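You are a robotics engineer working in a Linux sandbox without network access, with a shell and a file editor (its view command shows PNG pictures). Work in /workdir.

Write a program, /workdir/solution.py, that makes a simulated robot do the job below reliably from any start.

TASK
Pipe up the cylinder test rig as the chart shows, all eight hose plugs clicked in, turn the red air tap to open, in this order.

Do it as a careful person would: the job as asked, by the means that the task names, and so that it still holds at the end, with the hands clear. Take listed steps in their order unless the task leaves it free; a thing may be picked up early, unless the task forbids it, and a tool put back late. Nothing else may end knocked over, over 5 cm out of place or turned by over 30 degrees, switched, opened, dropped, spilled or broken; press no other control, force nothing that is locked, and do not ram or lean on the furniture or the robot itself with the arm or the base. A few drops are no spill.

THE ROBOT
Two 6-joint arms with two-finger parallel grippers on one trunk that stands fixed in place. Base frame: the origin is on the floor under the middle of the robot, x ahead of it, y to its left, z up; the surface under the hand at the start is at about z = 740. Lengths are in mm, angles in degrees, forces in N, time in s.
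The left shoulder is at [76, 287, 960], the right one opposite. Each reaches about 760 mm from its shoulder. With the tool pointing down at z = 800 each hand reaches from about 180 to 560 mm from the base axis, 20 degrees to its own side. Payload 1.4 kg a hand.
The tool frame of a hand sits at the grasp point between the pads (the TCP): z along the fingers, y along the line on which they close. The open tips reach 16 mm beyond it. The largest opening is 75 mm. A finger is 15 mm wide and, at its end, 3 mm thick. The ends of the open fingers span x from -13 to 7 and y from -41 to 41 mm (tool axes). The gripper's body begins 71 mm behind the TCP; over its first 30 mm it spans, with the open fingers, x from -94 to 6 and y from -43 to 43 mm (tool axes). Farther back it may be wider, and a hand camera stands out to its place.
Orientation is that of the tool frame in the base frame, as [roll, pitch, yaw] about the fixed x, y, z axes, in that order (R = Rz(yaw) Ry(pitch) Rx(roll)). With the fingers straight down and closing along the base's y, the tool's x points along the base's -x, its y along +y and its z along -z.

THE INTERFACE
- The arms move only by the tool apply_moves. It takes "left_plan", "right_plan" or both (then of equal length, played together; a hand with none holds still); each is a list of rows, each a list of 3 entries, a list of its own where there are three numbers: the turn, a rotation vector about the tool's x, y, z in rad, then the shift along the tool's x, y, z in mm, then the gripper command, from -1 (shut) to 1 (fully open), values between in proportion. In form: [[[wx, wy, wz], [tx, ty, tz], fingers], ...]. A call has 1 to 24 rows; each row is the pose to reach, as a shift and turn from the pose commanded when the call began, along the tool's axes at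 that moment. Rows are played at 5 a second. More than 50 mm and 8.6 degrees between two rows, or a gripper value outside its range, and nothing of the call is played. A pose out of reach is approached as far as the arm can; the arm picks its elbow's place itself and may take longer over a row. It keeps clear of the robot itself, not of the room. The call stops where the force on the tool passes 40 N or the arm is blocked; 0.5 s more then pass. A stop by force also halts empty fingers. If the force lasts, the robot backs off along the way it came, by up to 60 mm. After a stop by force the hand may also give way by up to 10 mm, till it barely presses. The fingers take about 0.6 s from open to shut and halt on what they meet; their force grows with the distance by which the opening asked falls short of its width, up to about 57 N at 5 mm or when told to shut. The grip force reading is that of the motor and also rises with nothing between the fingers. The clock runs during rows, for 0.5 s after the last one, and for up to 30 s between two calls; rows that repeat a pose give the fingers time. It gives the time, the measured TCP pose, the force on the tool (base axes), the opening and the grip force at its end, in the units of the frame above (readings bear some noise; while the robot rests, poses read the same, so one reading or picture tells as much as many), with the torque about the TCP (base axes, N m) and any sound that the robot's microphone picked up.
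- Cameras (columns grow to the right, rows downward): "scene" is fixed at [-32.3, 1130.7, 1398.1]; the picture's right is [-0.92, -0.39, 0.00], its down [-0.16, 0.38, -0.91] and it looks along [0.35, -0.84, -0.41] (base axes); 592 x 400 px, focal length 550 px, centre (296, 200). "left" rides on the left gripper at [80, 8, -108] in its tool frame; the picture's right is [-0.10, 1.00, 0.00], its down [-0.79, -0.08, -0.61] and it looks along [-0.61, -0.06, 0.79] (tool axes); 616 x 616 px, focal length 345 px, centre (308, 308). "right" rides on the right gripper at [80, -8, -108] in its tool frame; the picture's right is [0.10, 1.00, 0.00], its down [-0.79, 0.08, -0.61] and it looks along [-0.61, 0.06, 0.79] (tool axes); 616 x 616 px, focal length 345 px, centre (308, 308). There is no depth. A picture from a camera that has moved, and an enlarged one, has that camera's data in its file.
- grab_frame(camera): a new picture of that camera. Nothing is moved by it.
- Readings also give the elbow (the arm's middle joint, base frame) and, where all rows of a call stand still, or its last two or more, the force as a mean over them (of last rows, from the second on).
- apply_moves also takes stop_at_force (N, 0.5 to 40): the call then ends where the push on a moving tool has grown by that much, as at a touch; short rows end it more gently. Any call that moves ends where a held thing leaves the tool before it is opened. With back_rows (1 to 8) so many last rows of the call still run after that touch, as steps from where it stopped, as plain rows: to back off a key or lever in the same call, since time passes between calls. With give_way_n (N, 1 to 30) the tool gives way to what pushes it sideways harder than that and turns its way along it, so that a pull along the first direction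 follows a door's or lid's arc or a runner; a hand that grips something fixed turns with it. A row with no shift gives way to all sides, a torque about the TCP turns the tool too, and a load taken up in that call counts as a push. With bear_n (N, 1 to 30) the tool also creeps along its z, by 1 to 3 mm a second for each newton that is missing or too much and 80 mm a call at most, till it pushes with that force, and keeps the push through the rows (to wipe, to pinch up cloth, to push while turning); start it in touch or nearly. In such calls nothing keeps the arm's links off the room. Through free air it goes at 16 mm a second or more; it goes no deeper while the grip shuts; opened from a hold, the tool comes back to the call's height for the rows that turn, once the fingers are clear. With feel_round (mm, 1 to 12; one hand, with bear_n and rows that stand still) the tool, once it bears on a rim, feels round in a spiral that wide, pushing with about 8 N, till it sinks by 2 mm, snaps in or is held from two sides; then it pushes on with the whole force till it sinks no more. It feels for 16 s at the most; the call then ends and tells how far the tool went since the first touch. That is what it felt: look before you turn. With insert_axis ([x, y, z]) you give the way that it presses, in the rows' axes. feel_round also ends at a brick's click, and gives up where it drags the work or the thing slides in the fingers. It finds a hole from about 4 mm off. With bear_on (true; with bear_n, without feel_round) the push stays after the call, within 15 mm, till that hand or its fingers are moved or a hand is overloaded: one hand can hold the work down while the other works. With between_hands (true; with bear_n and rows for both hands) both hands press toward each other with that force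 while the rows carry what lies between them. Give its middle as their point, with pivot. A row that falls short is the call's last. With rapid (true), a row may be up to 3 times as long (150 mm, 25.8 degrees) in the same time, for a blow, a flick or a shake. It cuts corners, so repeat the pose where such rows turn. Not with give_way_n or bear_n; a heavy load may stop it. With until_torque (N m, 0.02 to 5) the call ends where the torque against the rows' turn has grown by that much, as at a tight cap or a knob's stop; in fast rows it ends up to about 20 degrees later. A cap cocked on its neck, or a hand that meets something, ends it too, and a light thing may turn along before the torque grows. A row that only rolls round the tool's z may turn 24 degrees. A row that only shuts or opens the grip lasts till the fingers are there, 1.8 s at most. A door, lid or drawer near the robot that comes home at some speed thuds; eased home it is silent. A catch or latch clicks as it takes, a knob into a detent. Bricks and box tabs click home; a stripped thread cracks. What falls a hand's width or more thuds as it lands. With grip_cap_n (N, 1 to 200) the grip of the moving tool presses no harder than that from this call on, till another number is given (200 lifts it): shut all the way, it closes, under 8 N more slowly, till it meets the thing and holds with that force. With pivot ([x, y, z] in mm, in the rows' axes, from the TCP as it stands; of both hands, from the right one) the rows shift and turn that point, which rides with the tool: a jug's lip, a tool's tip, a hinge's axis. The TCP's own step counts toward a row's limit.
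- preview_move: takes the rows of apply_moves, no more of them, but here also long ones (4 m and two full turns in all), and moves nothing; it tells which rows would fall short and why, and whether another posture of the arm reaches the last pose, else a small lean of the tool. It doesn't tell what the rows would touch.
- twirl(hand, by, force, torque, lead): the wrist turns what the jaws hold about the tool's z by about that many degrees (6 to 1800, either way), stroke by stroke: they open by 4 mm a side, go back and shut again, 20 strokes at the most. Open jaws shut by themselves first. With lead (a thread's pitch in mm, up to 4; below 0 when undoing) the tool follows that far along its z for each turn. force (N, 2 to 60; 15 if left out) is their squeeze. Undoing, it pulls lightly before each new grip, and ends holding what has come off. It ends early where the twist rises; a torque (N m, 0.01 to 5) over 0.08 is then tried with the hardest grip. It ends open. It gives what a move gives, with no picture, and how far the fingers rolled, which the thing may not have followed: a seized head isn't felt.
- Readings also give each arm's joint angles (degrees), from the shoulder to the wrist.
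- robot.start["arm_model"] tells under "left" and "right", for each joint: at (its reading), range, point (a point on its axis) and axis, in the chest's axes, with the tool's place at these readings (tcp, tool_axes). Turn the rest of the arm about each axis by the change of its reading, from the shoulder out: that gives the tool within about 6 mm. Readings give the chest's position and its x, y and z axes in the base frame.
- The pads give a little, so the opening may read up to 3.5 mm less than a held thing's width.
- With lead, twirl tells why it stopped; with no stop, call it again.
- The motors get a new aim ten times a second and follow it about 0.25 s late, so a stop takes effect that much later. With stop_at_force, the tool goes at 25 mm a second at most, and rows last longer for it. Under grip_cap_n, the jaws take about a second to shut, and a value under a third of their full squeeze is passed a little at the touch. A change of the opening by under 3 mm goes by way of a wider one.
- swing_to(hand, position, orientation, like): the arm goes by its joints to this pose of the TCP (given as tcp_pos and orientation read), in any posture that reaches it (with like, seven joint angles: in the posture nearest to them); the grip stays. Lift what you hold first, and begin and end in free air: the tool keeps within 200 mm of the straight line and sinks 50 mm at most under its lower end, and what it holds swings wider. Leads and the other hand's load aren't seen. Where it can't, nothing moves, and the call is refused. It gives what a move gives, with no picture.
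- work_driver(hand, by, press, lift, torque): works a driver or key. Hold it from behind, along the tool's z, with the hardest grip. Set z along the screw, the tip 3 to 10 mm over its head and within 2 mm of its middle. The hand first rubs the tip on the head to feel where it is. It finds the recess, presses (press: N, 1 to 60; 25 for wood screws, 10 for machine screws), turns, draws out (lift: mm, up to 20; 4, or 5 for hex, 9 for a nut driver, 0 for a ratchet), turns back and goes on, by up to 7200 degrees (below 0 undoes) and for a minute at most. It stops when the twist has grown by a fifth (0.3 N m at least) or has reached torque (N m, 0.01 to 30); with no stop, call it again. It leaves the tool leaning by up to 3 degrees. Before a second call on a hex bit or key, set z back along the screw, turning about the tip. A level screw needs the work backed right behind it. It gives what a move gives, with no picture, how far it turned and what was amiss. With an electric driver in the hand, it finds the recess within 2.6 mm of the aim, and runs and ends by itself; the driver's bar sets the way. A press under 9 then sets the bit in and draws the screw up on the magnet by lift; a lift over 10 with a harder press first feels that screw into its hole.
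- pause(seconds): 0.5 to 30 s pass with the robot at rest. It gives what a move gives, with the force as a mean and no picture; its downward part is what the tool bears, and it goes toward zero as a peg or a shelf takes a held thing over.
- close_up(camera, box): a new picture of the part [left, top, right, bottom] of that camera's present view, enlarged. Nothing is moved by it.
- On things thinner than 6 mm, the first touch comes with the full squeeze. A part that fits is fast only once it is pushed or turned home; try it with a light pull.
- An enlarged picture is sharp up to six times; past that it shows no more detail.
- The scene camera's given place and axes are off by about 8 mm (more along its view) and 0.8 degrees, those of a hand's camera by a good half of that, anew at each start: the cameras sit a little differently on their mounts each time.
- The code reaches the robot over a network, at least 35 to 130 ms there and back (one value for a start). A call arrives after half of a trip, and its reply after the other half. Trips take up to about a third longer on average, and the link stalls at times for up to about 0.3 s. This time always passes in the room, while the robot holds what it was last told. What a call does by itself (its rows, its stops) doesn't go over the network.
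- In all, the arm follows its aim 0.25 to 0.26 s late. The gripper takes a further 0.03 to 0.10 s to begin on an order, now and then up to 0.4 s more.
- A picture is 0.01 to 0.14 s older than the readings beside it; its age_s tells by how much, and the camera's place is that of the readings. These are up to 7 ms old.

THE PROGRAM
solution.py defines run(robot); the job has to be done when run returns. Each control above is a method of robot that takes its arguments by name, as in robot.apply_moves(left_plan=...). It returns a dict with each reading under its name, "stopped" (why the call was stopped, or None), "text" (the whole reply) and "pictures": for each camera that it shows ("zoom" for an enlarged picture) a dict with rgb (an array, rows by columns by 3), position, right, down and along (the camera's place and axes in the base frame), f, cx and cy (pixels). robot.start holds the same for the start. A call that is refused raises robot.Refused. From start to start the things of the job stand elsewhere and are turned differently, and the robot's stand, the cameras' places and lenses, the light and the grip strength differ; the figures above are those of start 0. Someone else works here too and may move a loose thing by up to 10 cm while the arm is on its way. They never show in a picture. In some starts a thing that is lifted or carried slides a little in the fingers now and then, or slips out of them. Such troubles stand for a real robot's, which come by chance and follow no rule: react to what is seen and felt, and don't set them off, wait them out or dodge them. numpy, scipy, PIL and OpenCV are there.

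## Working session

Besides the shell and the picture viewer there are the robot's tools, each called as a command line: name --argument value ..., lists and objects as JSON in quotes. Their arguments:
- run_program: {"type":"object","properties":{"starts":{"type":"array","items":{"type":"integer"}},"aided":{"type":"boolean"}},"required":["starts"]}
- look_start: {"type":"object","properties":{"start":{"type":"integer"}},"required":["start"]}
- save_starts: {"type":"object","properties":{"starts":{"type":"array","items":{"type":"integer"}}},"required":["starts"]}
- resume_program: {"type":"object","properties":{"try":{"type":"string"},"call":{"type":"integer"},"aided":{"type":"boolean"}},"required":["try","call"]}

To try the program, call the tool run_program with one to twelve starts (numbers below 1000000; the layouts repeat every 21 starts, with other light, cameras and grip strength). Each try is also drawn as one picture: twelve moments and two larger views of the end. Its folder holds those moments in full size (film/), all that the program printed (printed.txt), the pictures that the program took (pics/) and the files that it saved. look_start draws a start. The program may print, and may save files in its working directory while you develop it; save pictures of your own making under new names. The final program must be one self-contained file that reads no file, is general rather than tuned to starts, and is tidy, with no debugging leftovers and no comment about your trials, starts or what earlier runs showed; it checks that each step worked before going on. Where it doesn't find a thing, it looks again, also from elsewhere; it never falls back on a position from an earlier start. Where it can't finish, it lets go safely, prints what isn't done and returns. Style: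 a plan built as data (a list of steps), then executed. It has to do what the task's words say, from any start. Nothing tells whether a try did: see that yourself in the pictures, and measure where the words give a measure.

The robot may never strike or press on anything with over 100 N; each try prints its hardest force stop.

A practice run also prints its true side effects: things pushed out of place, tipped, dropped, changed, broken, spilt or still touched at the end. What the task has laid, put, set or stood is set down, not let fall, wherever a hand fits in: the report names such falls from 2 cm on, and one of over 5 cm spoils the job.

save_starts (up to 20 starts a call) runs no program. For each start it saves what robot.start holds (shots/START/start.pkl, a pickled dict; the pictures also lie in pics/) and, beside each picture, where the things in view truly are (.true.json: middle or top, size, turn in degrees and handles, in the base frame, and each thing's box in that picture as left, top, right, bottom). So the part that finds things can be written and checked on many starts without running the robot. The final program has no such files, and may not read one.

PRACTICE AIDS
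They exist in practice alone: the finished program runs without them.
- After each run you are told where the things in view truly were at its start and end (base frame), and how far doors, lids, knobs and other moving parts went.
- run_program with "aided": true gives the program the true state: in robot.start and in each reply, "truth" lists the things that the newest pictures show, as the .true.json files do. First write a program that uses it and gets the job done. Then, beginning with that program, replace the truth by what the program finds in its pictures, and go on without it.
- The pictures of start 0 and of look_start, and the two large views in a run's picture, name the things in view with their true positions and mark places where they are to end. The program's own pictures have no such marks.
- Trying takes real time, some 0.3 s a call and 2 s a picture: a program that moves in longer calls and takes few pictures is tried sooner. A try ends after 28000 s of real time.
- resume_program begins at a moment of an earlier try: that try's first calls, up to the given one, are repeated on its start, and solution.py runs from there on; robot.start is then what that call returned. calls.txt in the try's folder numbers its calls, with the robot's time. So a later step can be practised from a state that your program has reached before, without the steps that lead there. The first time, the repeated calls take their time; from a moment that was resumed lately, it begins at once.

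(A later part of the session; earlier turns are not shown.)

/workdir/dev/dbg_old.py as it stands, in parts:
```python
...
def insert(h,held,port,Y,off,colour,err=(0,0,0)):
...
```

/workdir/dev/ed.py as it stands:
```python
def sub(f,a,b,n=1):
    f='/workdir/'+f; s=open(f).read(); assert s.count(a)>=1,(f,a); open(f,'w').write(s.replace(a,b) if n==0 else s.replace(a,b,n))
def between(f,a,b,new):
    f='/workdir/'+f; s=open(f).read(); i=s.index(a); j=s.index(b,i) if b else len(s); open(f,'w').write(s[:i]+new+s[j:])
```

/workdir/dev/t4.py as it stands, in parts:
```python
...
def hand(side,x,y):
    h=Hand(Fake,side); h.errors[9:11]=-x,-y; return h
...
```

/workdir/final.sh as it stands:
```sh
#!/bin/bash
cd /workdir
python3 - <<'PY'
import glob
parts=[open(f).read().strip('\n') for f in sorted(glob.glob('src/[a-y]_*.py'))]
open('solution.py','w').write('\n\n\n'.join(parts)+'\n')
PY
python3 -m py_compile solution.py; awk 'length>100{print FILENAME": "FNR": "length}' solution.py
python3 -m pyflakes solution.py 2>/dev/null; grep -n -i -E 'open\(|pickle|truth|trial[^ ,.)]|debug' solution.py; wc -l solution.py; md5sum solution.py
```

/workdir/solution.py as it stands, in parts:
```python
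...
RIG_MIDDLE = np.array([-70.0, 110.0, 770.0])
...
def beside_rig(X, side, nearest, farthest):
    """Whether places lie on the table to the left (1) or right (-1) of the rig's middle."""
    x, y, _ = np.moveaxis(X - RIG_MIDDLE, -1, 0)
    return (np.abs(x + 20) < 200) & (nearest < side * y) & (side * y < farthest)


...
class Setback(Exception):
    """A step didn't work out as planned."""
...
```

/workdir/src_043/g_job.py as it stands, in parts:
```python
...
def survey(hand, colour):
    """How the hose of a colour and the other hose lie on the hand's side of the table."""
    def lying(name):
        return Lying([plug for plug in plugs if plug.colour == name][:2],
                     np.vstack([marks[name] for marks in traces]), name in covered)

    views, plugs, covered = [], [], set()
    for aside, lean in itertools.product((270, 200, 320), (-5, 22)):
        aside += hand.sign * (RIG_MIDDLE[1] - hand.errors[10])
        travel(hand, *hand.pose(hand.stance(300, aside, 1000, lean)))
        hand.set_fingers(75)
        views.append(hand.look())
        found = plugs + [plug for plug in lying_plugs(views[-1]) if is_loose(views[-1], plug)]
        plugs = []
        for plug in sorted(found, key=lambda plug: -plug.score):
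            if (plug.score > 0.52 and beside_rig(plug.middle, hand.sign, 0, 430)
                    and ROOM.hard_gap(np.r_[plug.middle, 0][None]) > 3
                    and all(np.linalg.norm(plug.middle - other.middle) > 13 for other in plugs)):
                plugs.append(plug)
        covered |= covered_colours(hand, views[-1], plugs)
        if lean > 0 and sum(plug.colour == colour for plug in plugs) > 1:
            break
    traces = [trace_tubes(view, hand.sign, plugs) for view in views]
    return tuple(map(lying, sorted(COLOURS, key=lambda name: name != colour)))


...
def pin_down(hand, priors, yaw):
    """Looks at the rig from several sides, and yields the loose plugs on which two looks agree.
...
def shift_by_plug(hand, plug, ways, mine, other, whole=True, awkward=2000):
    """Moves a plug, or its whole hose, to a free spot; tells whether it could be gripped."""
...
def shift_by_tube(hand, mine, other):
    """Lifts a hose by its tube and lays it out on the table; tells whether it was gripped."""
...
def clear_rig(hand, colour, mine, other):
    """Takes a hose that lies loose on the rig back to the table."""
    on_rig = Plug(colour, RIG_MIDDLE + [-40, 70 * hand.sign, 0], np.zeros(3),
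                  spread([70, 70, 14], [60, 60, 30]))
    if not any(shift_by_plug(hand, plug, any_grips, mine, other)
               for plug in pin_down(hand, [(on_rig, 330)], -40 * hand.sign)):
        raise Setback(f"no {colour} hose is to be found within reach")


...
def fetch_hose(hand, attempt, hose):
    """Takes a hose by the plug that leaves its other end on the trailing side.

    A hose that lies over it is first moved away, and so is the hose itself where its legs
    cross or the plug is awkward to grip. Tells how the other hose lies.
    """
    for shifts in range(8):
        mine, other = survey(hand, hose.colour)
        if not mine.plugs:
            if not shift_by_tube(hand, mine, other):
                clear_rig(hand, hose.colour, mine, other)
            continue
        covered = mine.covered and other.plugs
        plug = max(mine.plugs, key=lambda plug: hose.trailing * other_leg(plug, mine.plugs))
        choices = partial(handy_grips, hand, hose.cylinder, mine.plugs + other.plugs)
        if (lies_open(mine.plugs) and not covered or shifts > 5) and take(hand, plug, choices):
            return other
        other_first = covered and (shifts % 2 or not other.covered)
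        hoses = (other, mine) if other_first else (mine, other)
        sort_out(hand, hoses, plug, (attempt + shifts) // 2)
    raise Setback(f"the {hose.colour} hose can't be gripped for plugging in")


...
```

```bash
cd /workdir; grep -v "travel\|settle" runs/048_start114/log.txt | cut -c1-230 | awk '/STEP yellow hose into B/{f=1} f' | head -70
```

```text
STEP yellow hose into B left #103 t136
 survey #110 open True covered False False ['[-84.5 466.1 748.1] az5 t88 s0.77 d[-0.5  0.1  0.1] Ty94t90', '[-81.6 412.7 748.1] az4 t86 s0.73 d[-1.6  0.7  0.1] Ty94t90'] other []
   loose #115 ['[-80.5 414.  751.1] az4 t88 s0.81 d[-0.5  2.   3.1] Ty94t90']
 took #119 t166 [-74.  414.6 788.6][  5. -21.   0.] F[ 1. -0. -2.] op12.8 [-1.3  0.  11.3] a67.3 b-0.0
   heldfit ['[-1.4 -0.  11.8] a69.5 b-0.2 s0.84']
  held #123 t168 [-75.  414.4 818.1][  5. -21.   0.] F[ 1.  0. -2.] op12.8 [-1.4 -0.  11.8] a69.5 b-0.2 | [-82.4 413.8 806.6] az4 t91 s0.84 d[-0.4  1.8  2.6] Ty94t91
   heldfit ['[-1.4 -0.1 11.8] a70.0 b-0.1 s0.81', '[-20.2   0.1   2. ] a141.5 b-1.7 s0.36']
  held #128 t177 [-132.3  126.5  910. ][38. 69. -0.] F[ 0.  4. -1.] op12.8 [-1.4 -0.1 11.8] a70.0 b-0.1 | [-123.3  133.4  902.5] az38 t1 s0.81 d[-0.3 -0.6 -0.5] Ty128t1
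  INJECT drop #132 t183 [-100.2  156.5  913.4][38. 71. -0.] F[-0.  0. -1.] op0.0
PRINT yellow hose into B: the yellow plug has slipped out of the fingers
 let_go at #133 t184 [-98.4 151.9 912.1][38. 70. -0.] F[-0.  2.  1.] op0.0 grip -1.0 missed []
 released #136 t187 [-117.6  137.2  927.9][38. 71. -0.] F[-0.  3. -1.] op26.9
 survey #155 open False covered False False [] other []
PRINT yellow hose into B: the fingers don't get round the tube
 let_go at #161 t246 [-58.6 289.1 756.5][14.  0.  0.] F[-2. -0.  2.] op0.0 grip -1.0 missed [array([-59.3, 288.6, 759.6])]
 released #165 t250 [-59.5 290.  825.2][14. -0.  0.] F[ 0. -1. -2.] op26.9
 survey #184 open False covered False False [] other []
PRINT yellow hose into B: the fingers don't get round the tube
 let_go at #189 t305 [-50.3 290.  756.3][-4. -0.  0.] F[-0.  0.  2.] op0.0 grip -1.0 missed [array([-59.3, 288.6, 759.6]), array([-49.5, 290.2, 759.6])]
 released #193 t310 [-50.1 290.6 826.9][-4.  0.  0.] F[ 1. -1. -1.] op26.9
 survey #212 open False covered False False [] other []
PRINT yellow hose into B: the fingers don't get round the tube
 let_go at #217 t364 [-53.2 290.7 756.2][ 6. -0.  0.] F[-3.  0.  2.] op0.0 grip -1.0 missed [array([-59.3, 288.6, 759.6]), array([-49.5, 290.2, 759.6]), array([-52.3, 289.9, 759.6])]
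 released #221 t369 [-52.5 293.6 826.3][ 6. -0.  1.] F[-0.  0. -1.] op26.9
 survey #240 open False covered False False [] other []
PRINT yellow hose into B: the fingers don't get round the tube
 let_go at #246 t424 [-46.9 290.1 758.8][  5. -14.  -0.] F[ 4. -1.  3.] op0.0 grip -1.0 missed [array([-59.3, 288.6, 759.6]), array([-49.5, 290.2, 759.6]), array([-52.3, 289.9, 759.6]), array([-49.2, 289.7, 759.7])]
 released #250 t429 [-34.2 292.1 827.4][  6. -14.   0.] F[-1. -0. -1.] op26.9
 survey #269 open False covered False False [] other []
 by tube False #269 t472 [-167.   428.7 1010.7][ 2. 28. -1.] F[ 1. -0.  0.] op74.9
   loose #274 ['[-100.1  159.6  756.1] az85 t83 s0.66 d[ 1.9 -6.4 -2.9] Ty91t78', '[-197.9  -59.5  765.2] az-66 t109 s0.65 d[21.1  4.5 17.2] Ty116t90', '[-219.4  -24.3  762.1] az-69 t110 s0.65 d[-0.4 39.7 14.1] Ty116t90', '[ 16.2 
   loose #278 ['[-102.2  166.1  758.9] az90 t77 s0.77 d[-0.2  0.1 -0.1] Ty91t78']
 no grip
   loose #282 []
   loose #283 []
   loose #284 ['[-221.6  -62.4  751.9] az27 t87 s0.82 d[-2.6  1.6  3.9] Ty116t90']
   loose #288 ['[-218.1  -61.   750. ] az27 t89 s0.83 d[0.9 3.  2. ] Ty116t90']
   loose #292 ['[-220.4  -65.2  750. ] az26 t90 s0.82 d[-1.4 -1.2  2. ] Ty116t90']
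 took #296 t516 [-219.6  -60.9  787.2][26. -5.  1.] F[-1.  0. -2.] op13.1 [-1.7 -0.  11.2] a85.0 b0.0
  lift 160 #296 t516 [-219.6  -60.9  787.2][26. -5.  1.] F[-1.  0. -2.] op13.1
 released #305 t533 [-204.6  305.1  829.4][ 0. -5.  0.] F[ 0. -0. -2.] op26.9
 laid
 survey #312 open True covered False False ['[-213.4  304.7  749.1] az15 t90 s0.81 d[-1.4  0.7  1.1] Ty105t92', '[-202.1  276.2  749.2] az4 t87 s0.74 d[-1.1  1.2  1.2] Ty94t88'] other []
 no grip
   loose #317 ['[-214.6  304.6  750. ] az14 t92 s0.84 d[-2.6  0.6  2. ] Ty105t92', '[-203.2  275.6  749.8] az5 t88 s0.82 d[-2.2  0.6  1.8] Ty94t88']
 took #322 t564 [-209.2  306.2  791.2][ 15. -17.   0.] F[-0.  1. -2.] op14.1 [-1.8 -0.  12.4] a75.0 b0.0
  lift 160 #322 t564 [-209.2  306.2  791.2][ 15. -17.   0.] F[-0.  1. -2.] op14.1
 released #331 t579 [-192.9  384.7  828.9][ -1. -16.  -0.] F[ 0.  1. -2.] op27.2
 laid
 survey #338 open True covered False False ['[-214.2  379.4  748.7] az2 t88 s0.77 d[-1.2 -1.6  0.7] Ty91t90', '[-199.4  278.5  748.7] az28 t90 s0.73 d[-0.4 -1.5  0.7] Ty116t90'] other []
   loose #343 ['[-200.1  279.6  750.3] az26 t90 s0.82 d[-1.1 -0.4  2.3] Ty116t90']
 took #349 t611 [-192.7  282.   790.7][ 26. -27.   0.] F[ 1.  1. -2.] op13.1 [-1.6  0.  12.2] a63.1 b0.0
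   heldfit ['[-2.  -0.3 12.4] a63.0 b-0.0 s0.88']
  held #353 t614 [-193.8  282.1  819.9][ 26. -27.   0.] F[-1.  0. -2.] op13.1 [-2.  -0.3 12.4] a63.0 b-0.0 | [-201.2  278.2  808. ] az26 t90 s0.88 d[-1.2  0.2  1. ] Ty116t90
   heldfit ['[-2.2 -0.3 12.6] a63.0 b0.1 s0.75', '[-15.2  -0.2  -2.6] a125.3 b1.0 s0.38']
  held #358 t622 [-132.4  126.4  909.7][42. 63.  1.] F[-1.  4. -1.] op13.1 [-2.2 -0.3 12.6] a63.0 b0.1 | [-123.2  134.5  901.4] az-31 t1 s0.75 d[-0.2  0.5 -0.6] Ty129t2
   heldfit ['[-2.  -0.3 12.6] a63.2 b0.1 s0.80', '[-16.7  -0.6  -1.5] a-7.9 b-2.0 s0.49']
  held #363 t628 [-100.3  150.6  837.5][42. 64.  0.] F[ 0. -0.  0.] op13.1 [-2.  -0.3 12.6] a63.2 b0.1 | [-91.  158.5 829.2] az-89 t0 s0.80 d[0.  0.5 0.2] Ty129t1
   # 371 apply_moves   {'heard': 'snap'}
  press B True [-0.2  0.9  3.7] (0,1,-4.2|4) (-1,1,-8.2|7) (-1,0,-9.8|10) (-1,1,-11.0|13) (-2,1,-14.8|14) (1,1,-12.9|-0) (2,-1,-12.1|-7) (1,0,-12.8|2)
 released #376 t643 [-105.9  114.5  826.1][42. 64.  0.] F[-0.  4.  1.] op26.9
STEP yellow hose into 1 left #376 t643
   loose #380 ['[-89.6 167.8 805.2] az139 t20 s0.69 d[-2.6  2.8  1.2] Ty127t21']
   loose #384 ['[-88.2 164.4 804.2] az142 t21 s0.78 d[-1.2 -0.6  0.2] Ty127t21']
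   loose #388 ['[-86.5 164.3 803.4] az138 t21 s0.80 d[ 0.5 -0.7 -0.6] Ty127t21']
 took #396 t670 [-101.1  162.   843.1][ 28.  71. -19.] F[ 0. -2. -3.] op12.8 [ 3.7 -0.  15. ] a63.1 b0.0
   heldfit ['[ 2.4 -0.3 17.5] a62.0 b0.4 s0.81', '[-17.    0.3   9.3] a-5.8 b1.4 s0.46']
  held #404 t682 [ -6.2 235.8 856.8][-65.  63.  -0.] F[-2.  1.  1.] op12.8 [ 2.4 -0.3 17.5] a62.0 b0.4 | [ -0.5 222.3 842.3] az76 t1 s0.81 d[ 0.5 -0.7  1.3] Ty23t2
   # 412 apply_moves   {'heard': 'snap'}
  press 1 True [-0.2 -1.   3.7] (-1,0,-3.8|6) (-1,1,-7.2|7) (-1,1,-8.7|12) (-3,1,-12.7|12) (-0,-0,-11.3|3) (1,-0,-10.6|-6) (-0,-0,-11.0|1)
```

```bash
cd /workdir; for f in runs/0[234]*/log.txt; do grep -H -A1 "slipped" $f | grep -v "^--" | paste - - | sed 's/PRINT//; s/the [a-z]* plug has slipped out of the fingers//; s/runs.[0-9]*_start[0-9]*.log.txt-//' | cut -c1-150; done | grep -v "^runs/048" | tail -40; grep -H slipped runs/04[45]*/printed.txt
```

```text
runs/031_start9/log.txt: blue hose into A: 	 let_go at #117 t236 [-128.2  384.4  790.6][  0. -15.  -0.] F[-0. -0. -2.] op0.0 grip -1.0 missed []
runs/031_start9/log.txt: blue hose into A: 	 let_go at #1493 t2781 [-115.4  465.2  790.2][-11. -15.  -0.] F[-0.  1. -2.] op0.0 grip -1.0 missed []
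runs/031_start9/log.txt: blue hose into A: 	 let_go at #1738 t3271 [-130.6  465.6  792.8][ -0. -15.  -0.] F[-0. -0. -1.] op0.0 grip -1.0 missed []
runs/036_start38/log.txt: blue hose into C: 	 let_go at #921 t1586 [-214.1 -146.9  787.9][  0. -15.  -0.] F[ 1. -0. -2.] op0.0 grip -1.0 missed []
runs/036_start38/log.txt: blue hose into C: 	 let_go at #1153 t2015 [-211.4 -143.9  849.7][  0. -15.  -0.] F[-1. -0. -2.] op0.0 grip -1.0 missed []
runs/041_start49/log.txt: fetch: 	 let_go at #72 t114 [-211.6  383.   790. ][ 17. -27.   0.] F[-2.  1. -1.] op0.0 grip -1.0 missed []
runs/043_start77/log.txt: blue hose into 2: 	 let_go at #87 t122 [-118.5  215.3  863.4][-80.  63.   0.] F[-0. -1. -2.] op4.6 grip -1.0 missed []
runs/044_start20/printed.txt:blue hose into C: the blue plug has slipped out of the fingers
runs/044_start20/printed.txt:blue hose into C: the blue plug has slipped out of the fingers
runs/044_start67/printed.txt:yellow hose into B: the yellow plug has slipped out of the fingers
runs/045_start101/printed.txt:blue hose into A: the blue plug has slipped out of the fingers
runs/045_start85/printed.txt:blue hose into A: the blue plug has slipped out of the fingers
runs/045_start86/printed.txt:blue hose into C: the blue plug has slipped out of the fingers
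```

```bash
cd /workdir; grep -v "travel\|settle" runs/048_start121/log.txt | cut -c1-260 | awk '/INJECT drop/{f=1} f' | head -24; echo; grep -v "travel\|settle" runs/048_start118/log.txt | cut -c1-260 | awk '/STEP yellow hose into D/{f=1} f' | head -40; sed -n '/^def pin_down/,/^def free_spots/p' src/g_job.py
```

```text
  INJECT drop #416 t605 [-131.3  -18.3  912.4][71. 63. -0.] F[-3. -0. -0.] op0.0
PRINT blue hose into C: the blue plug has slipped out of the fingers
 let_go at #417 t606 [-130.6  -19.4  912.4][70. 63. -0.] F[-2. -0. -1.] op0.0 grip -1.0 missed []
 released #421 t611 [-148.5  -69.1  958.7][70. 64. -0.] F[ 2.  1. -2.] op27.0
 survey #440 open False covered False False ['[-94.4 -46.4 748.3] az20 t90 s0.67 d[-2.4 -0.4 -1.7] Ty103t73'] other []
 no grip
 by tube False #440 t665 [-268.3 -211.2 1002.7][ 1. 24. -1.] F[2. 0. 2.] op74.9
 no grip
 by tube False #440 t665 [-268.3 -211.2 1002.7][ 1. 24. -1.] F[2. 0. 2.] op74.9
PRINT blue hose into C: the hose lies out of reach
 let_go at #440 t665 [-268.3 -211.2 1002.7][ 1. 24. -1.] F[2. 0. 2.] op74.9 grip 1.0 missed []
 survey #459 open False covered False False ['[-94.1 -45.2 748.2] az19 t87 s0.67 d[-2.1  0.8 -1.8] Ty103t73'] other []
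 no grip
 by tube False #459 t718 [-268.9 -209.8 1003. ][ 1. 24. -1.] F[3. 0. 1.] op74.9
 no grip
 by tube False #459 t718 [-268.9 -209.8 1003. ][ 1. 24. -1.] F[3. 0. 1.] op74.9
PRINT blue hose into C: the hose lies out of reach
 let_go at #459 t718 [-268.9 -209.8 1003. ][ 1. 24. -1.] F[3. 0. 1.] op74.9 grip 1.0 missed []
 survey #478 open False covered False False ['[-88.5 -44.2 748.3] az21 t85 s0.68 d[ 3.5  1.8 -1.7] Ty103t73'] other []
 no grip
 by tube False #478 t767 [-268.7 -209.5 1003.5][ 1. 24. -1.] F[2. 0. 1.] op74.9
 no grip
 by tube False #478 t767 [-268.7 -209.5 1003.5][ 1. 24. -1.] F[2. 0. 1.] op74.9
PRINT blue hose into C: the hose lies out of reach

STEP yellow hose into D right #294 t455
   lower #301 set() 5.4
 survey #301 open True covered False False ['[-180.7 -131.5  748.1] az-16 t87 s0.84 d[ 0.3 -0.5  0.1] Ty74t90', '[-166.1  -79.8  748.2] az-16 t88 s0.81 d[-0.1 -0.8  0.2] Ty74t90'] other [array([-101., -199.]), array([-110., -251.])]
   loose #306 ['[-168.6  -78.9  750.1] az-16 t89 s0.88 d[-2.6  0.1  2.1] Ty74t90']
 took #311 t491 [-158.5  -80.2  789.3][-16. -26.   0.] F[ 2.  1. -2.] op13.2 [-1.4 -0.  11.5] a62.9 b0.0
   heldfit ['[-2.4  0.2 11.4] a63.2 b-0.2 s0.85']
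  held #315 t494 [-161.4  -80.8  817.3][-16. -26.   0.] F[ 0. -0. -1.] op13.2 [-2.4  0.2 11.4] a63.2 b-0.2 | [-168.4  -78.5  806. ] az-17 t90 s0.85 d[-1.4 -1.5  2. ] Ty74t90
   heldfit ['[-2.2  0.1 11.2] a63.9 b-0.3 s0.79', '[-22.6   0.7   3.6] a12.9 b-1.4 s0.44']
  held #320 t502 [-154.9   31.4  913.2][57. 62.  0.] F[2. 1. 0.] op13.2 [-2.2  0.1 11.2] a63.9 b-0.3 | [-149.2   40.6  905.5] az37 t2 s0.79 d[-0.2 -1.4 -0.5] Ty145t2
  INJECT drop #324 t509 [-134.2   70.4  908.5][58. 64. -1.] F[-1. -0. -1.] op0.0
PRINT yellow hose into D: the yellow plug has slipped out of the fingers
 let_go at #325 t510 [-133.4   67.6  915.2][58. 64. -1.] F[ 3.  2. -3.] op0.0 grip -1.0 missed []
 released #329 t515 [-164.3   22.3  959.2][58. 64. -1.] F[ 2.  2. -1.] op27.1
   lower #343 set() 5.4
 survey #349 open False covered False False ['[ 42.7  96.2 748. ] az-148 t88 s0.55 d[117.7 -43.8 -58. ] Ty127t0'] other [array([-106., -250.]), array([-101., -197.])]
 no grip
 by tube False #349 t573 [-217.5 -202.4  995.8][-0. 19.  2.] F[2. 1. 1.] op74.8
 no grip
   loose #354 ['[-112.7 -249.2  749.8] az-10 t90 s0.89 d[-0.7 -0.2  1.8] Ty80t90']
 took #358 t593 [-108.5 -251.8  789.5][-11. -15.  -0.] F[-0.  0. -2.] op13.0 [-1.9  0.  13. ] a75.0 b0.0
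  lift 160 #358 t593 [-108.5 -251.8  789.5][-11. -15.  -0.] F[-0.  0. -2.] op13.0
 released #367 t609 [-110.  -225.2  827.8][ -0. -15.  -0.] F[-4.  0. -2.] op26.8
 laid
   lower #381 set() 5.7
 survey #387 open False covered False False ['[ 41.6  95.2 747.6] az-153 t88 s0.53 d[116.6 -44.8 -58.4] Ty127t0'] other [array([-128., -223.]), array([-100., -118.])]
 no grip
 by tube False #387 t664 [-220.8 -202.5  995.4][-1. 19.  2.] F[ 1. -1.  2.] op74.6
 no grip
   loose #392 ['[-131.8 -223.5  749.6] az0 t90 s0.91 d[-0.8 -0.5  1.6] Ty90t90']
 took #398 t688 [-128.1 -222.7  788.1][  0. -15.   0.] F[ 0. -0. -2.] op13.0 [-1.4 -0.   9.9] a75.0 b-0.0
  lift 160 #398 t688 [-128.1 -222.7  788.1][  0. -15.   0.] F[ 0. -0. -2.] op13.0
 released #407 t703 [-112.2 -185.8  825.8][ -0. -16.  -0.] F[-1. -1. -2.] op27.1
 laid
 survey #426 open False covered False False ['[ 26.5  93.8 748. ] az3 t89 s0.54 d[101.5 -46.2 -58. ] Ty127t0'] other [array([-133., -182.]), array([-103.,  -83.])]
 no grip
 by tube False #426 t754 [-217.9 -202.   995.3][-1. 19.  2.] F[2. 0. 3.] op75.0
 no grip
   loose #431 ['[-136.5 -183.3  749.7] az-0 t90 s0.89 d[-1.5 -0.3  1.7] Ty90t90']
 took #437 t776 [-133.4 -181.8  789.9][ -0. -15.  -0.] F[ 1. -1. -4.] op13.0 [-1.7 -0.  10. ] a74.9 b0.0
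  lift 160 #437 t776 [-133.4 -181.8  789.9][ -0. -15.  -0.] F[ 1. -1. -4.] op13.0
def pin_down(hand, priors, yaw):
    """Looks at the rig from several sides, and yields the loose plugs on which two looks agree.

    Each prior comes with the width to search; a later one is for where the first fits badly.
    """
    seen = []
    for turned, lean in ((-25, 35), (20, 40), (0, 15), (-55, 35), (50, 35), (-5, 55)):
        hand.set_fingers(AROUND_PLUG)
        view = look_from(hand, (seen + [priors[0][0]])[0].middle, yaw + turned, lean, 240)
        if not view:
            continue
        for earlier in seen:
            again = loose_plugs(hand, view, earlier.loosened(1.5, 5), 100, least=0.53)
            if again:
                seen.remove(earlier)
                yield again[0]
                break
        else:
            for prior, size in priors:
                new = loose_plugs(hand, view, prior, size)
                if new and new[0].score > 0.6:
                    break
            seen = sorted(seen + new, key=lambda plug: -plug.score)[:3]


# ---------------------------------------------------------------- bringing a plug within reach

HANDY_SLANTS = (63, 67, 71)
EASY_SLANTS = (75, 85, 95, 105, 115, 125, 135, 60)
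ANY_SLANTS = EASY_SLANTS + (-90, -105, -75, -120, -60, -45, 45, 30)


def handy_grips(hand, port, plugs, plug):
    """Ways to take one of the plugs on the table so that it can be plugged in."""
    ways = grips(hand, plug, [-UP], HANDY_SLANTS, port=port)
    return between_neighbours(hand, plug, ways, plugs)


def easy_grips(hand, plugs, plug):
    """Ways to take a plug from above so that it can be laid down with its tip to the robot."""
    ways = grips(hand, plug, [-UP], EASY_SLANTS, rises=(0, -4, -7))
    return between_neighbours(hand, plug, ways, plugs)


def any_grips(hand, plugs, plug):
    """Ways to take a plug only to move it: first from above and clear of other plugs."""
    around = [heading(-hand.sign * yaw) for yaw in (45, 20, 70, 0, 90, -20, -45)]
    aslant = [unit(out * heading(yaw) - UP) for out in (0.35, 0.8, 2) for yaw in range(0, 360, 45)]
    from_above = partial(grips, hand, plug, [-UP], ANY_SLANTS, rises=(0, -4, -7))
    yield from between_neighbours(hand, plug, from_above(), plugs)
    yield from (grip._replace(opening=CLOSE_TO_PLUG) for grip in from_above())
    yield from grips(hand, plug, around, (50, 40, 60, 30, 75, 15))
    yield from grips(hand, plug, aslant, ANY_SLANTS, depths=(12.5,), rises=(0, -5, 5))


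def crowding(hand, places, other):
    """How badly a hose over these places would lie: on the other hose, or off the open table."""
    x, aside = places[:, 0], hand.sign * (places[:, 1] - RIG_MIDDLE[1])
    edges = np.min([aside - 145, 420 - aside, x + 280, np.maximum(55 - x, aside - 225)], 0)
    near = np.maximum(30 - other.room(places), 0)
    return 15 * near.max() + 2 * (near ** 2).mean() + 3 * (np.maximum(35 - edges, 0) ** 2).mean()


def free_spots(hand, other, side, awkward):
```

```bash
cd /workdir; python3 - <<'E'
import sys; sys.path.insert(0,'dev')
from ed import *
f='src/g_job.py'
sub(f,'''    """Takes a hose that lies loose on the rig back to the table."""''','''    """Takes a hose that lies loose on the rig back to the table; tells whether it has."""''')
sub(f,'''    if not any(shift_by_plug(hand, plug, any_grips, mine, other)
               for plug in pin_down(hand, [(on_rig, 330)], -40 * hand.sign)):
        raise Setback(f"no {colour} hose is to be found within reach")
''','''    return any(shift_by_plug(hand, plug, any_grips, mine, other)
               for plug in pin_down(hand, [(on_rig, 330)], -40 * hand.sign))
''')
sub(f,'''        if not mine.plugs:
            if not shift_by_tube(hand, mine, other):
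                clear_rig(hand, hose.colour, mine, other)
            continue
''','''        if not mine.plugs and shift_by_tube(hand, mine, other):
            continue
        if len(mine.plugs) <= attempt % 2 and clear_rig(hand, hose.colour, mine, other):
            continue
        if not mine.plugs:
            raise Setback(f"no {hose.colour} hose is to be found within reach")
''')
sub(f,'''            if (plug.score > 0.52 and beside_rig(plug.middle, hand.sign, 0, 430)
''','''            nearest = 0 if plug.middle[0] < RIG_MIDDLE[0] else 145
            if (plug.score > 0.52 and beside_rig(plug.middle, hand.sign, nearest, 430)
''')
E
./final.sh; python3 -m pyflakes solution.py; python3 -c "import solution"; cp solution.py final_049.py
```

```text
1288:def lies_open(plugs):
1470:        return (plug is wanted and room > 15, room) if lies_open(mine.plugs) else plug.axis[2]
1473:        light = lies_open(mine.plugs) and not mine.covered and count < 2
1554:        if (lies_open(mine.plugs) and not covered or shifts > 5) and take(hand, plug, choices):
1756 solution.py
5a15c6d4a30308915f695f628429f4ce  solution.py
python3.13: No module named pyflakes
```

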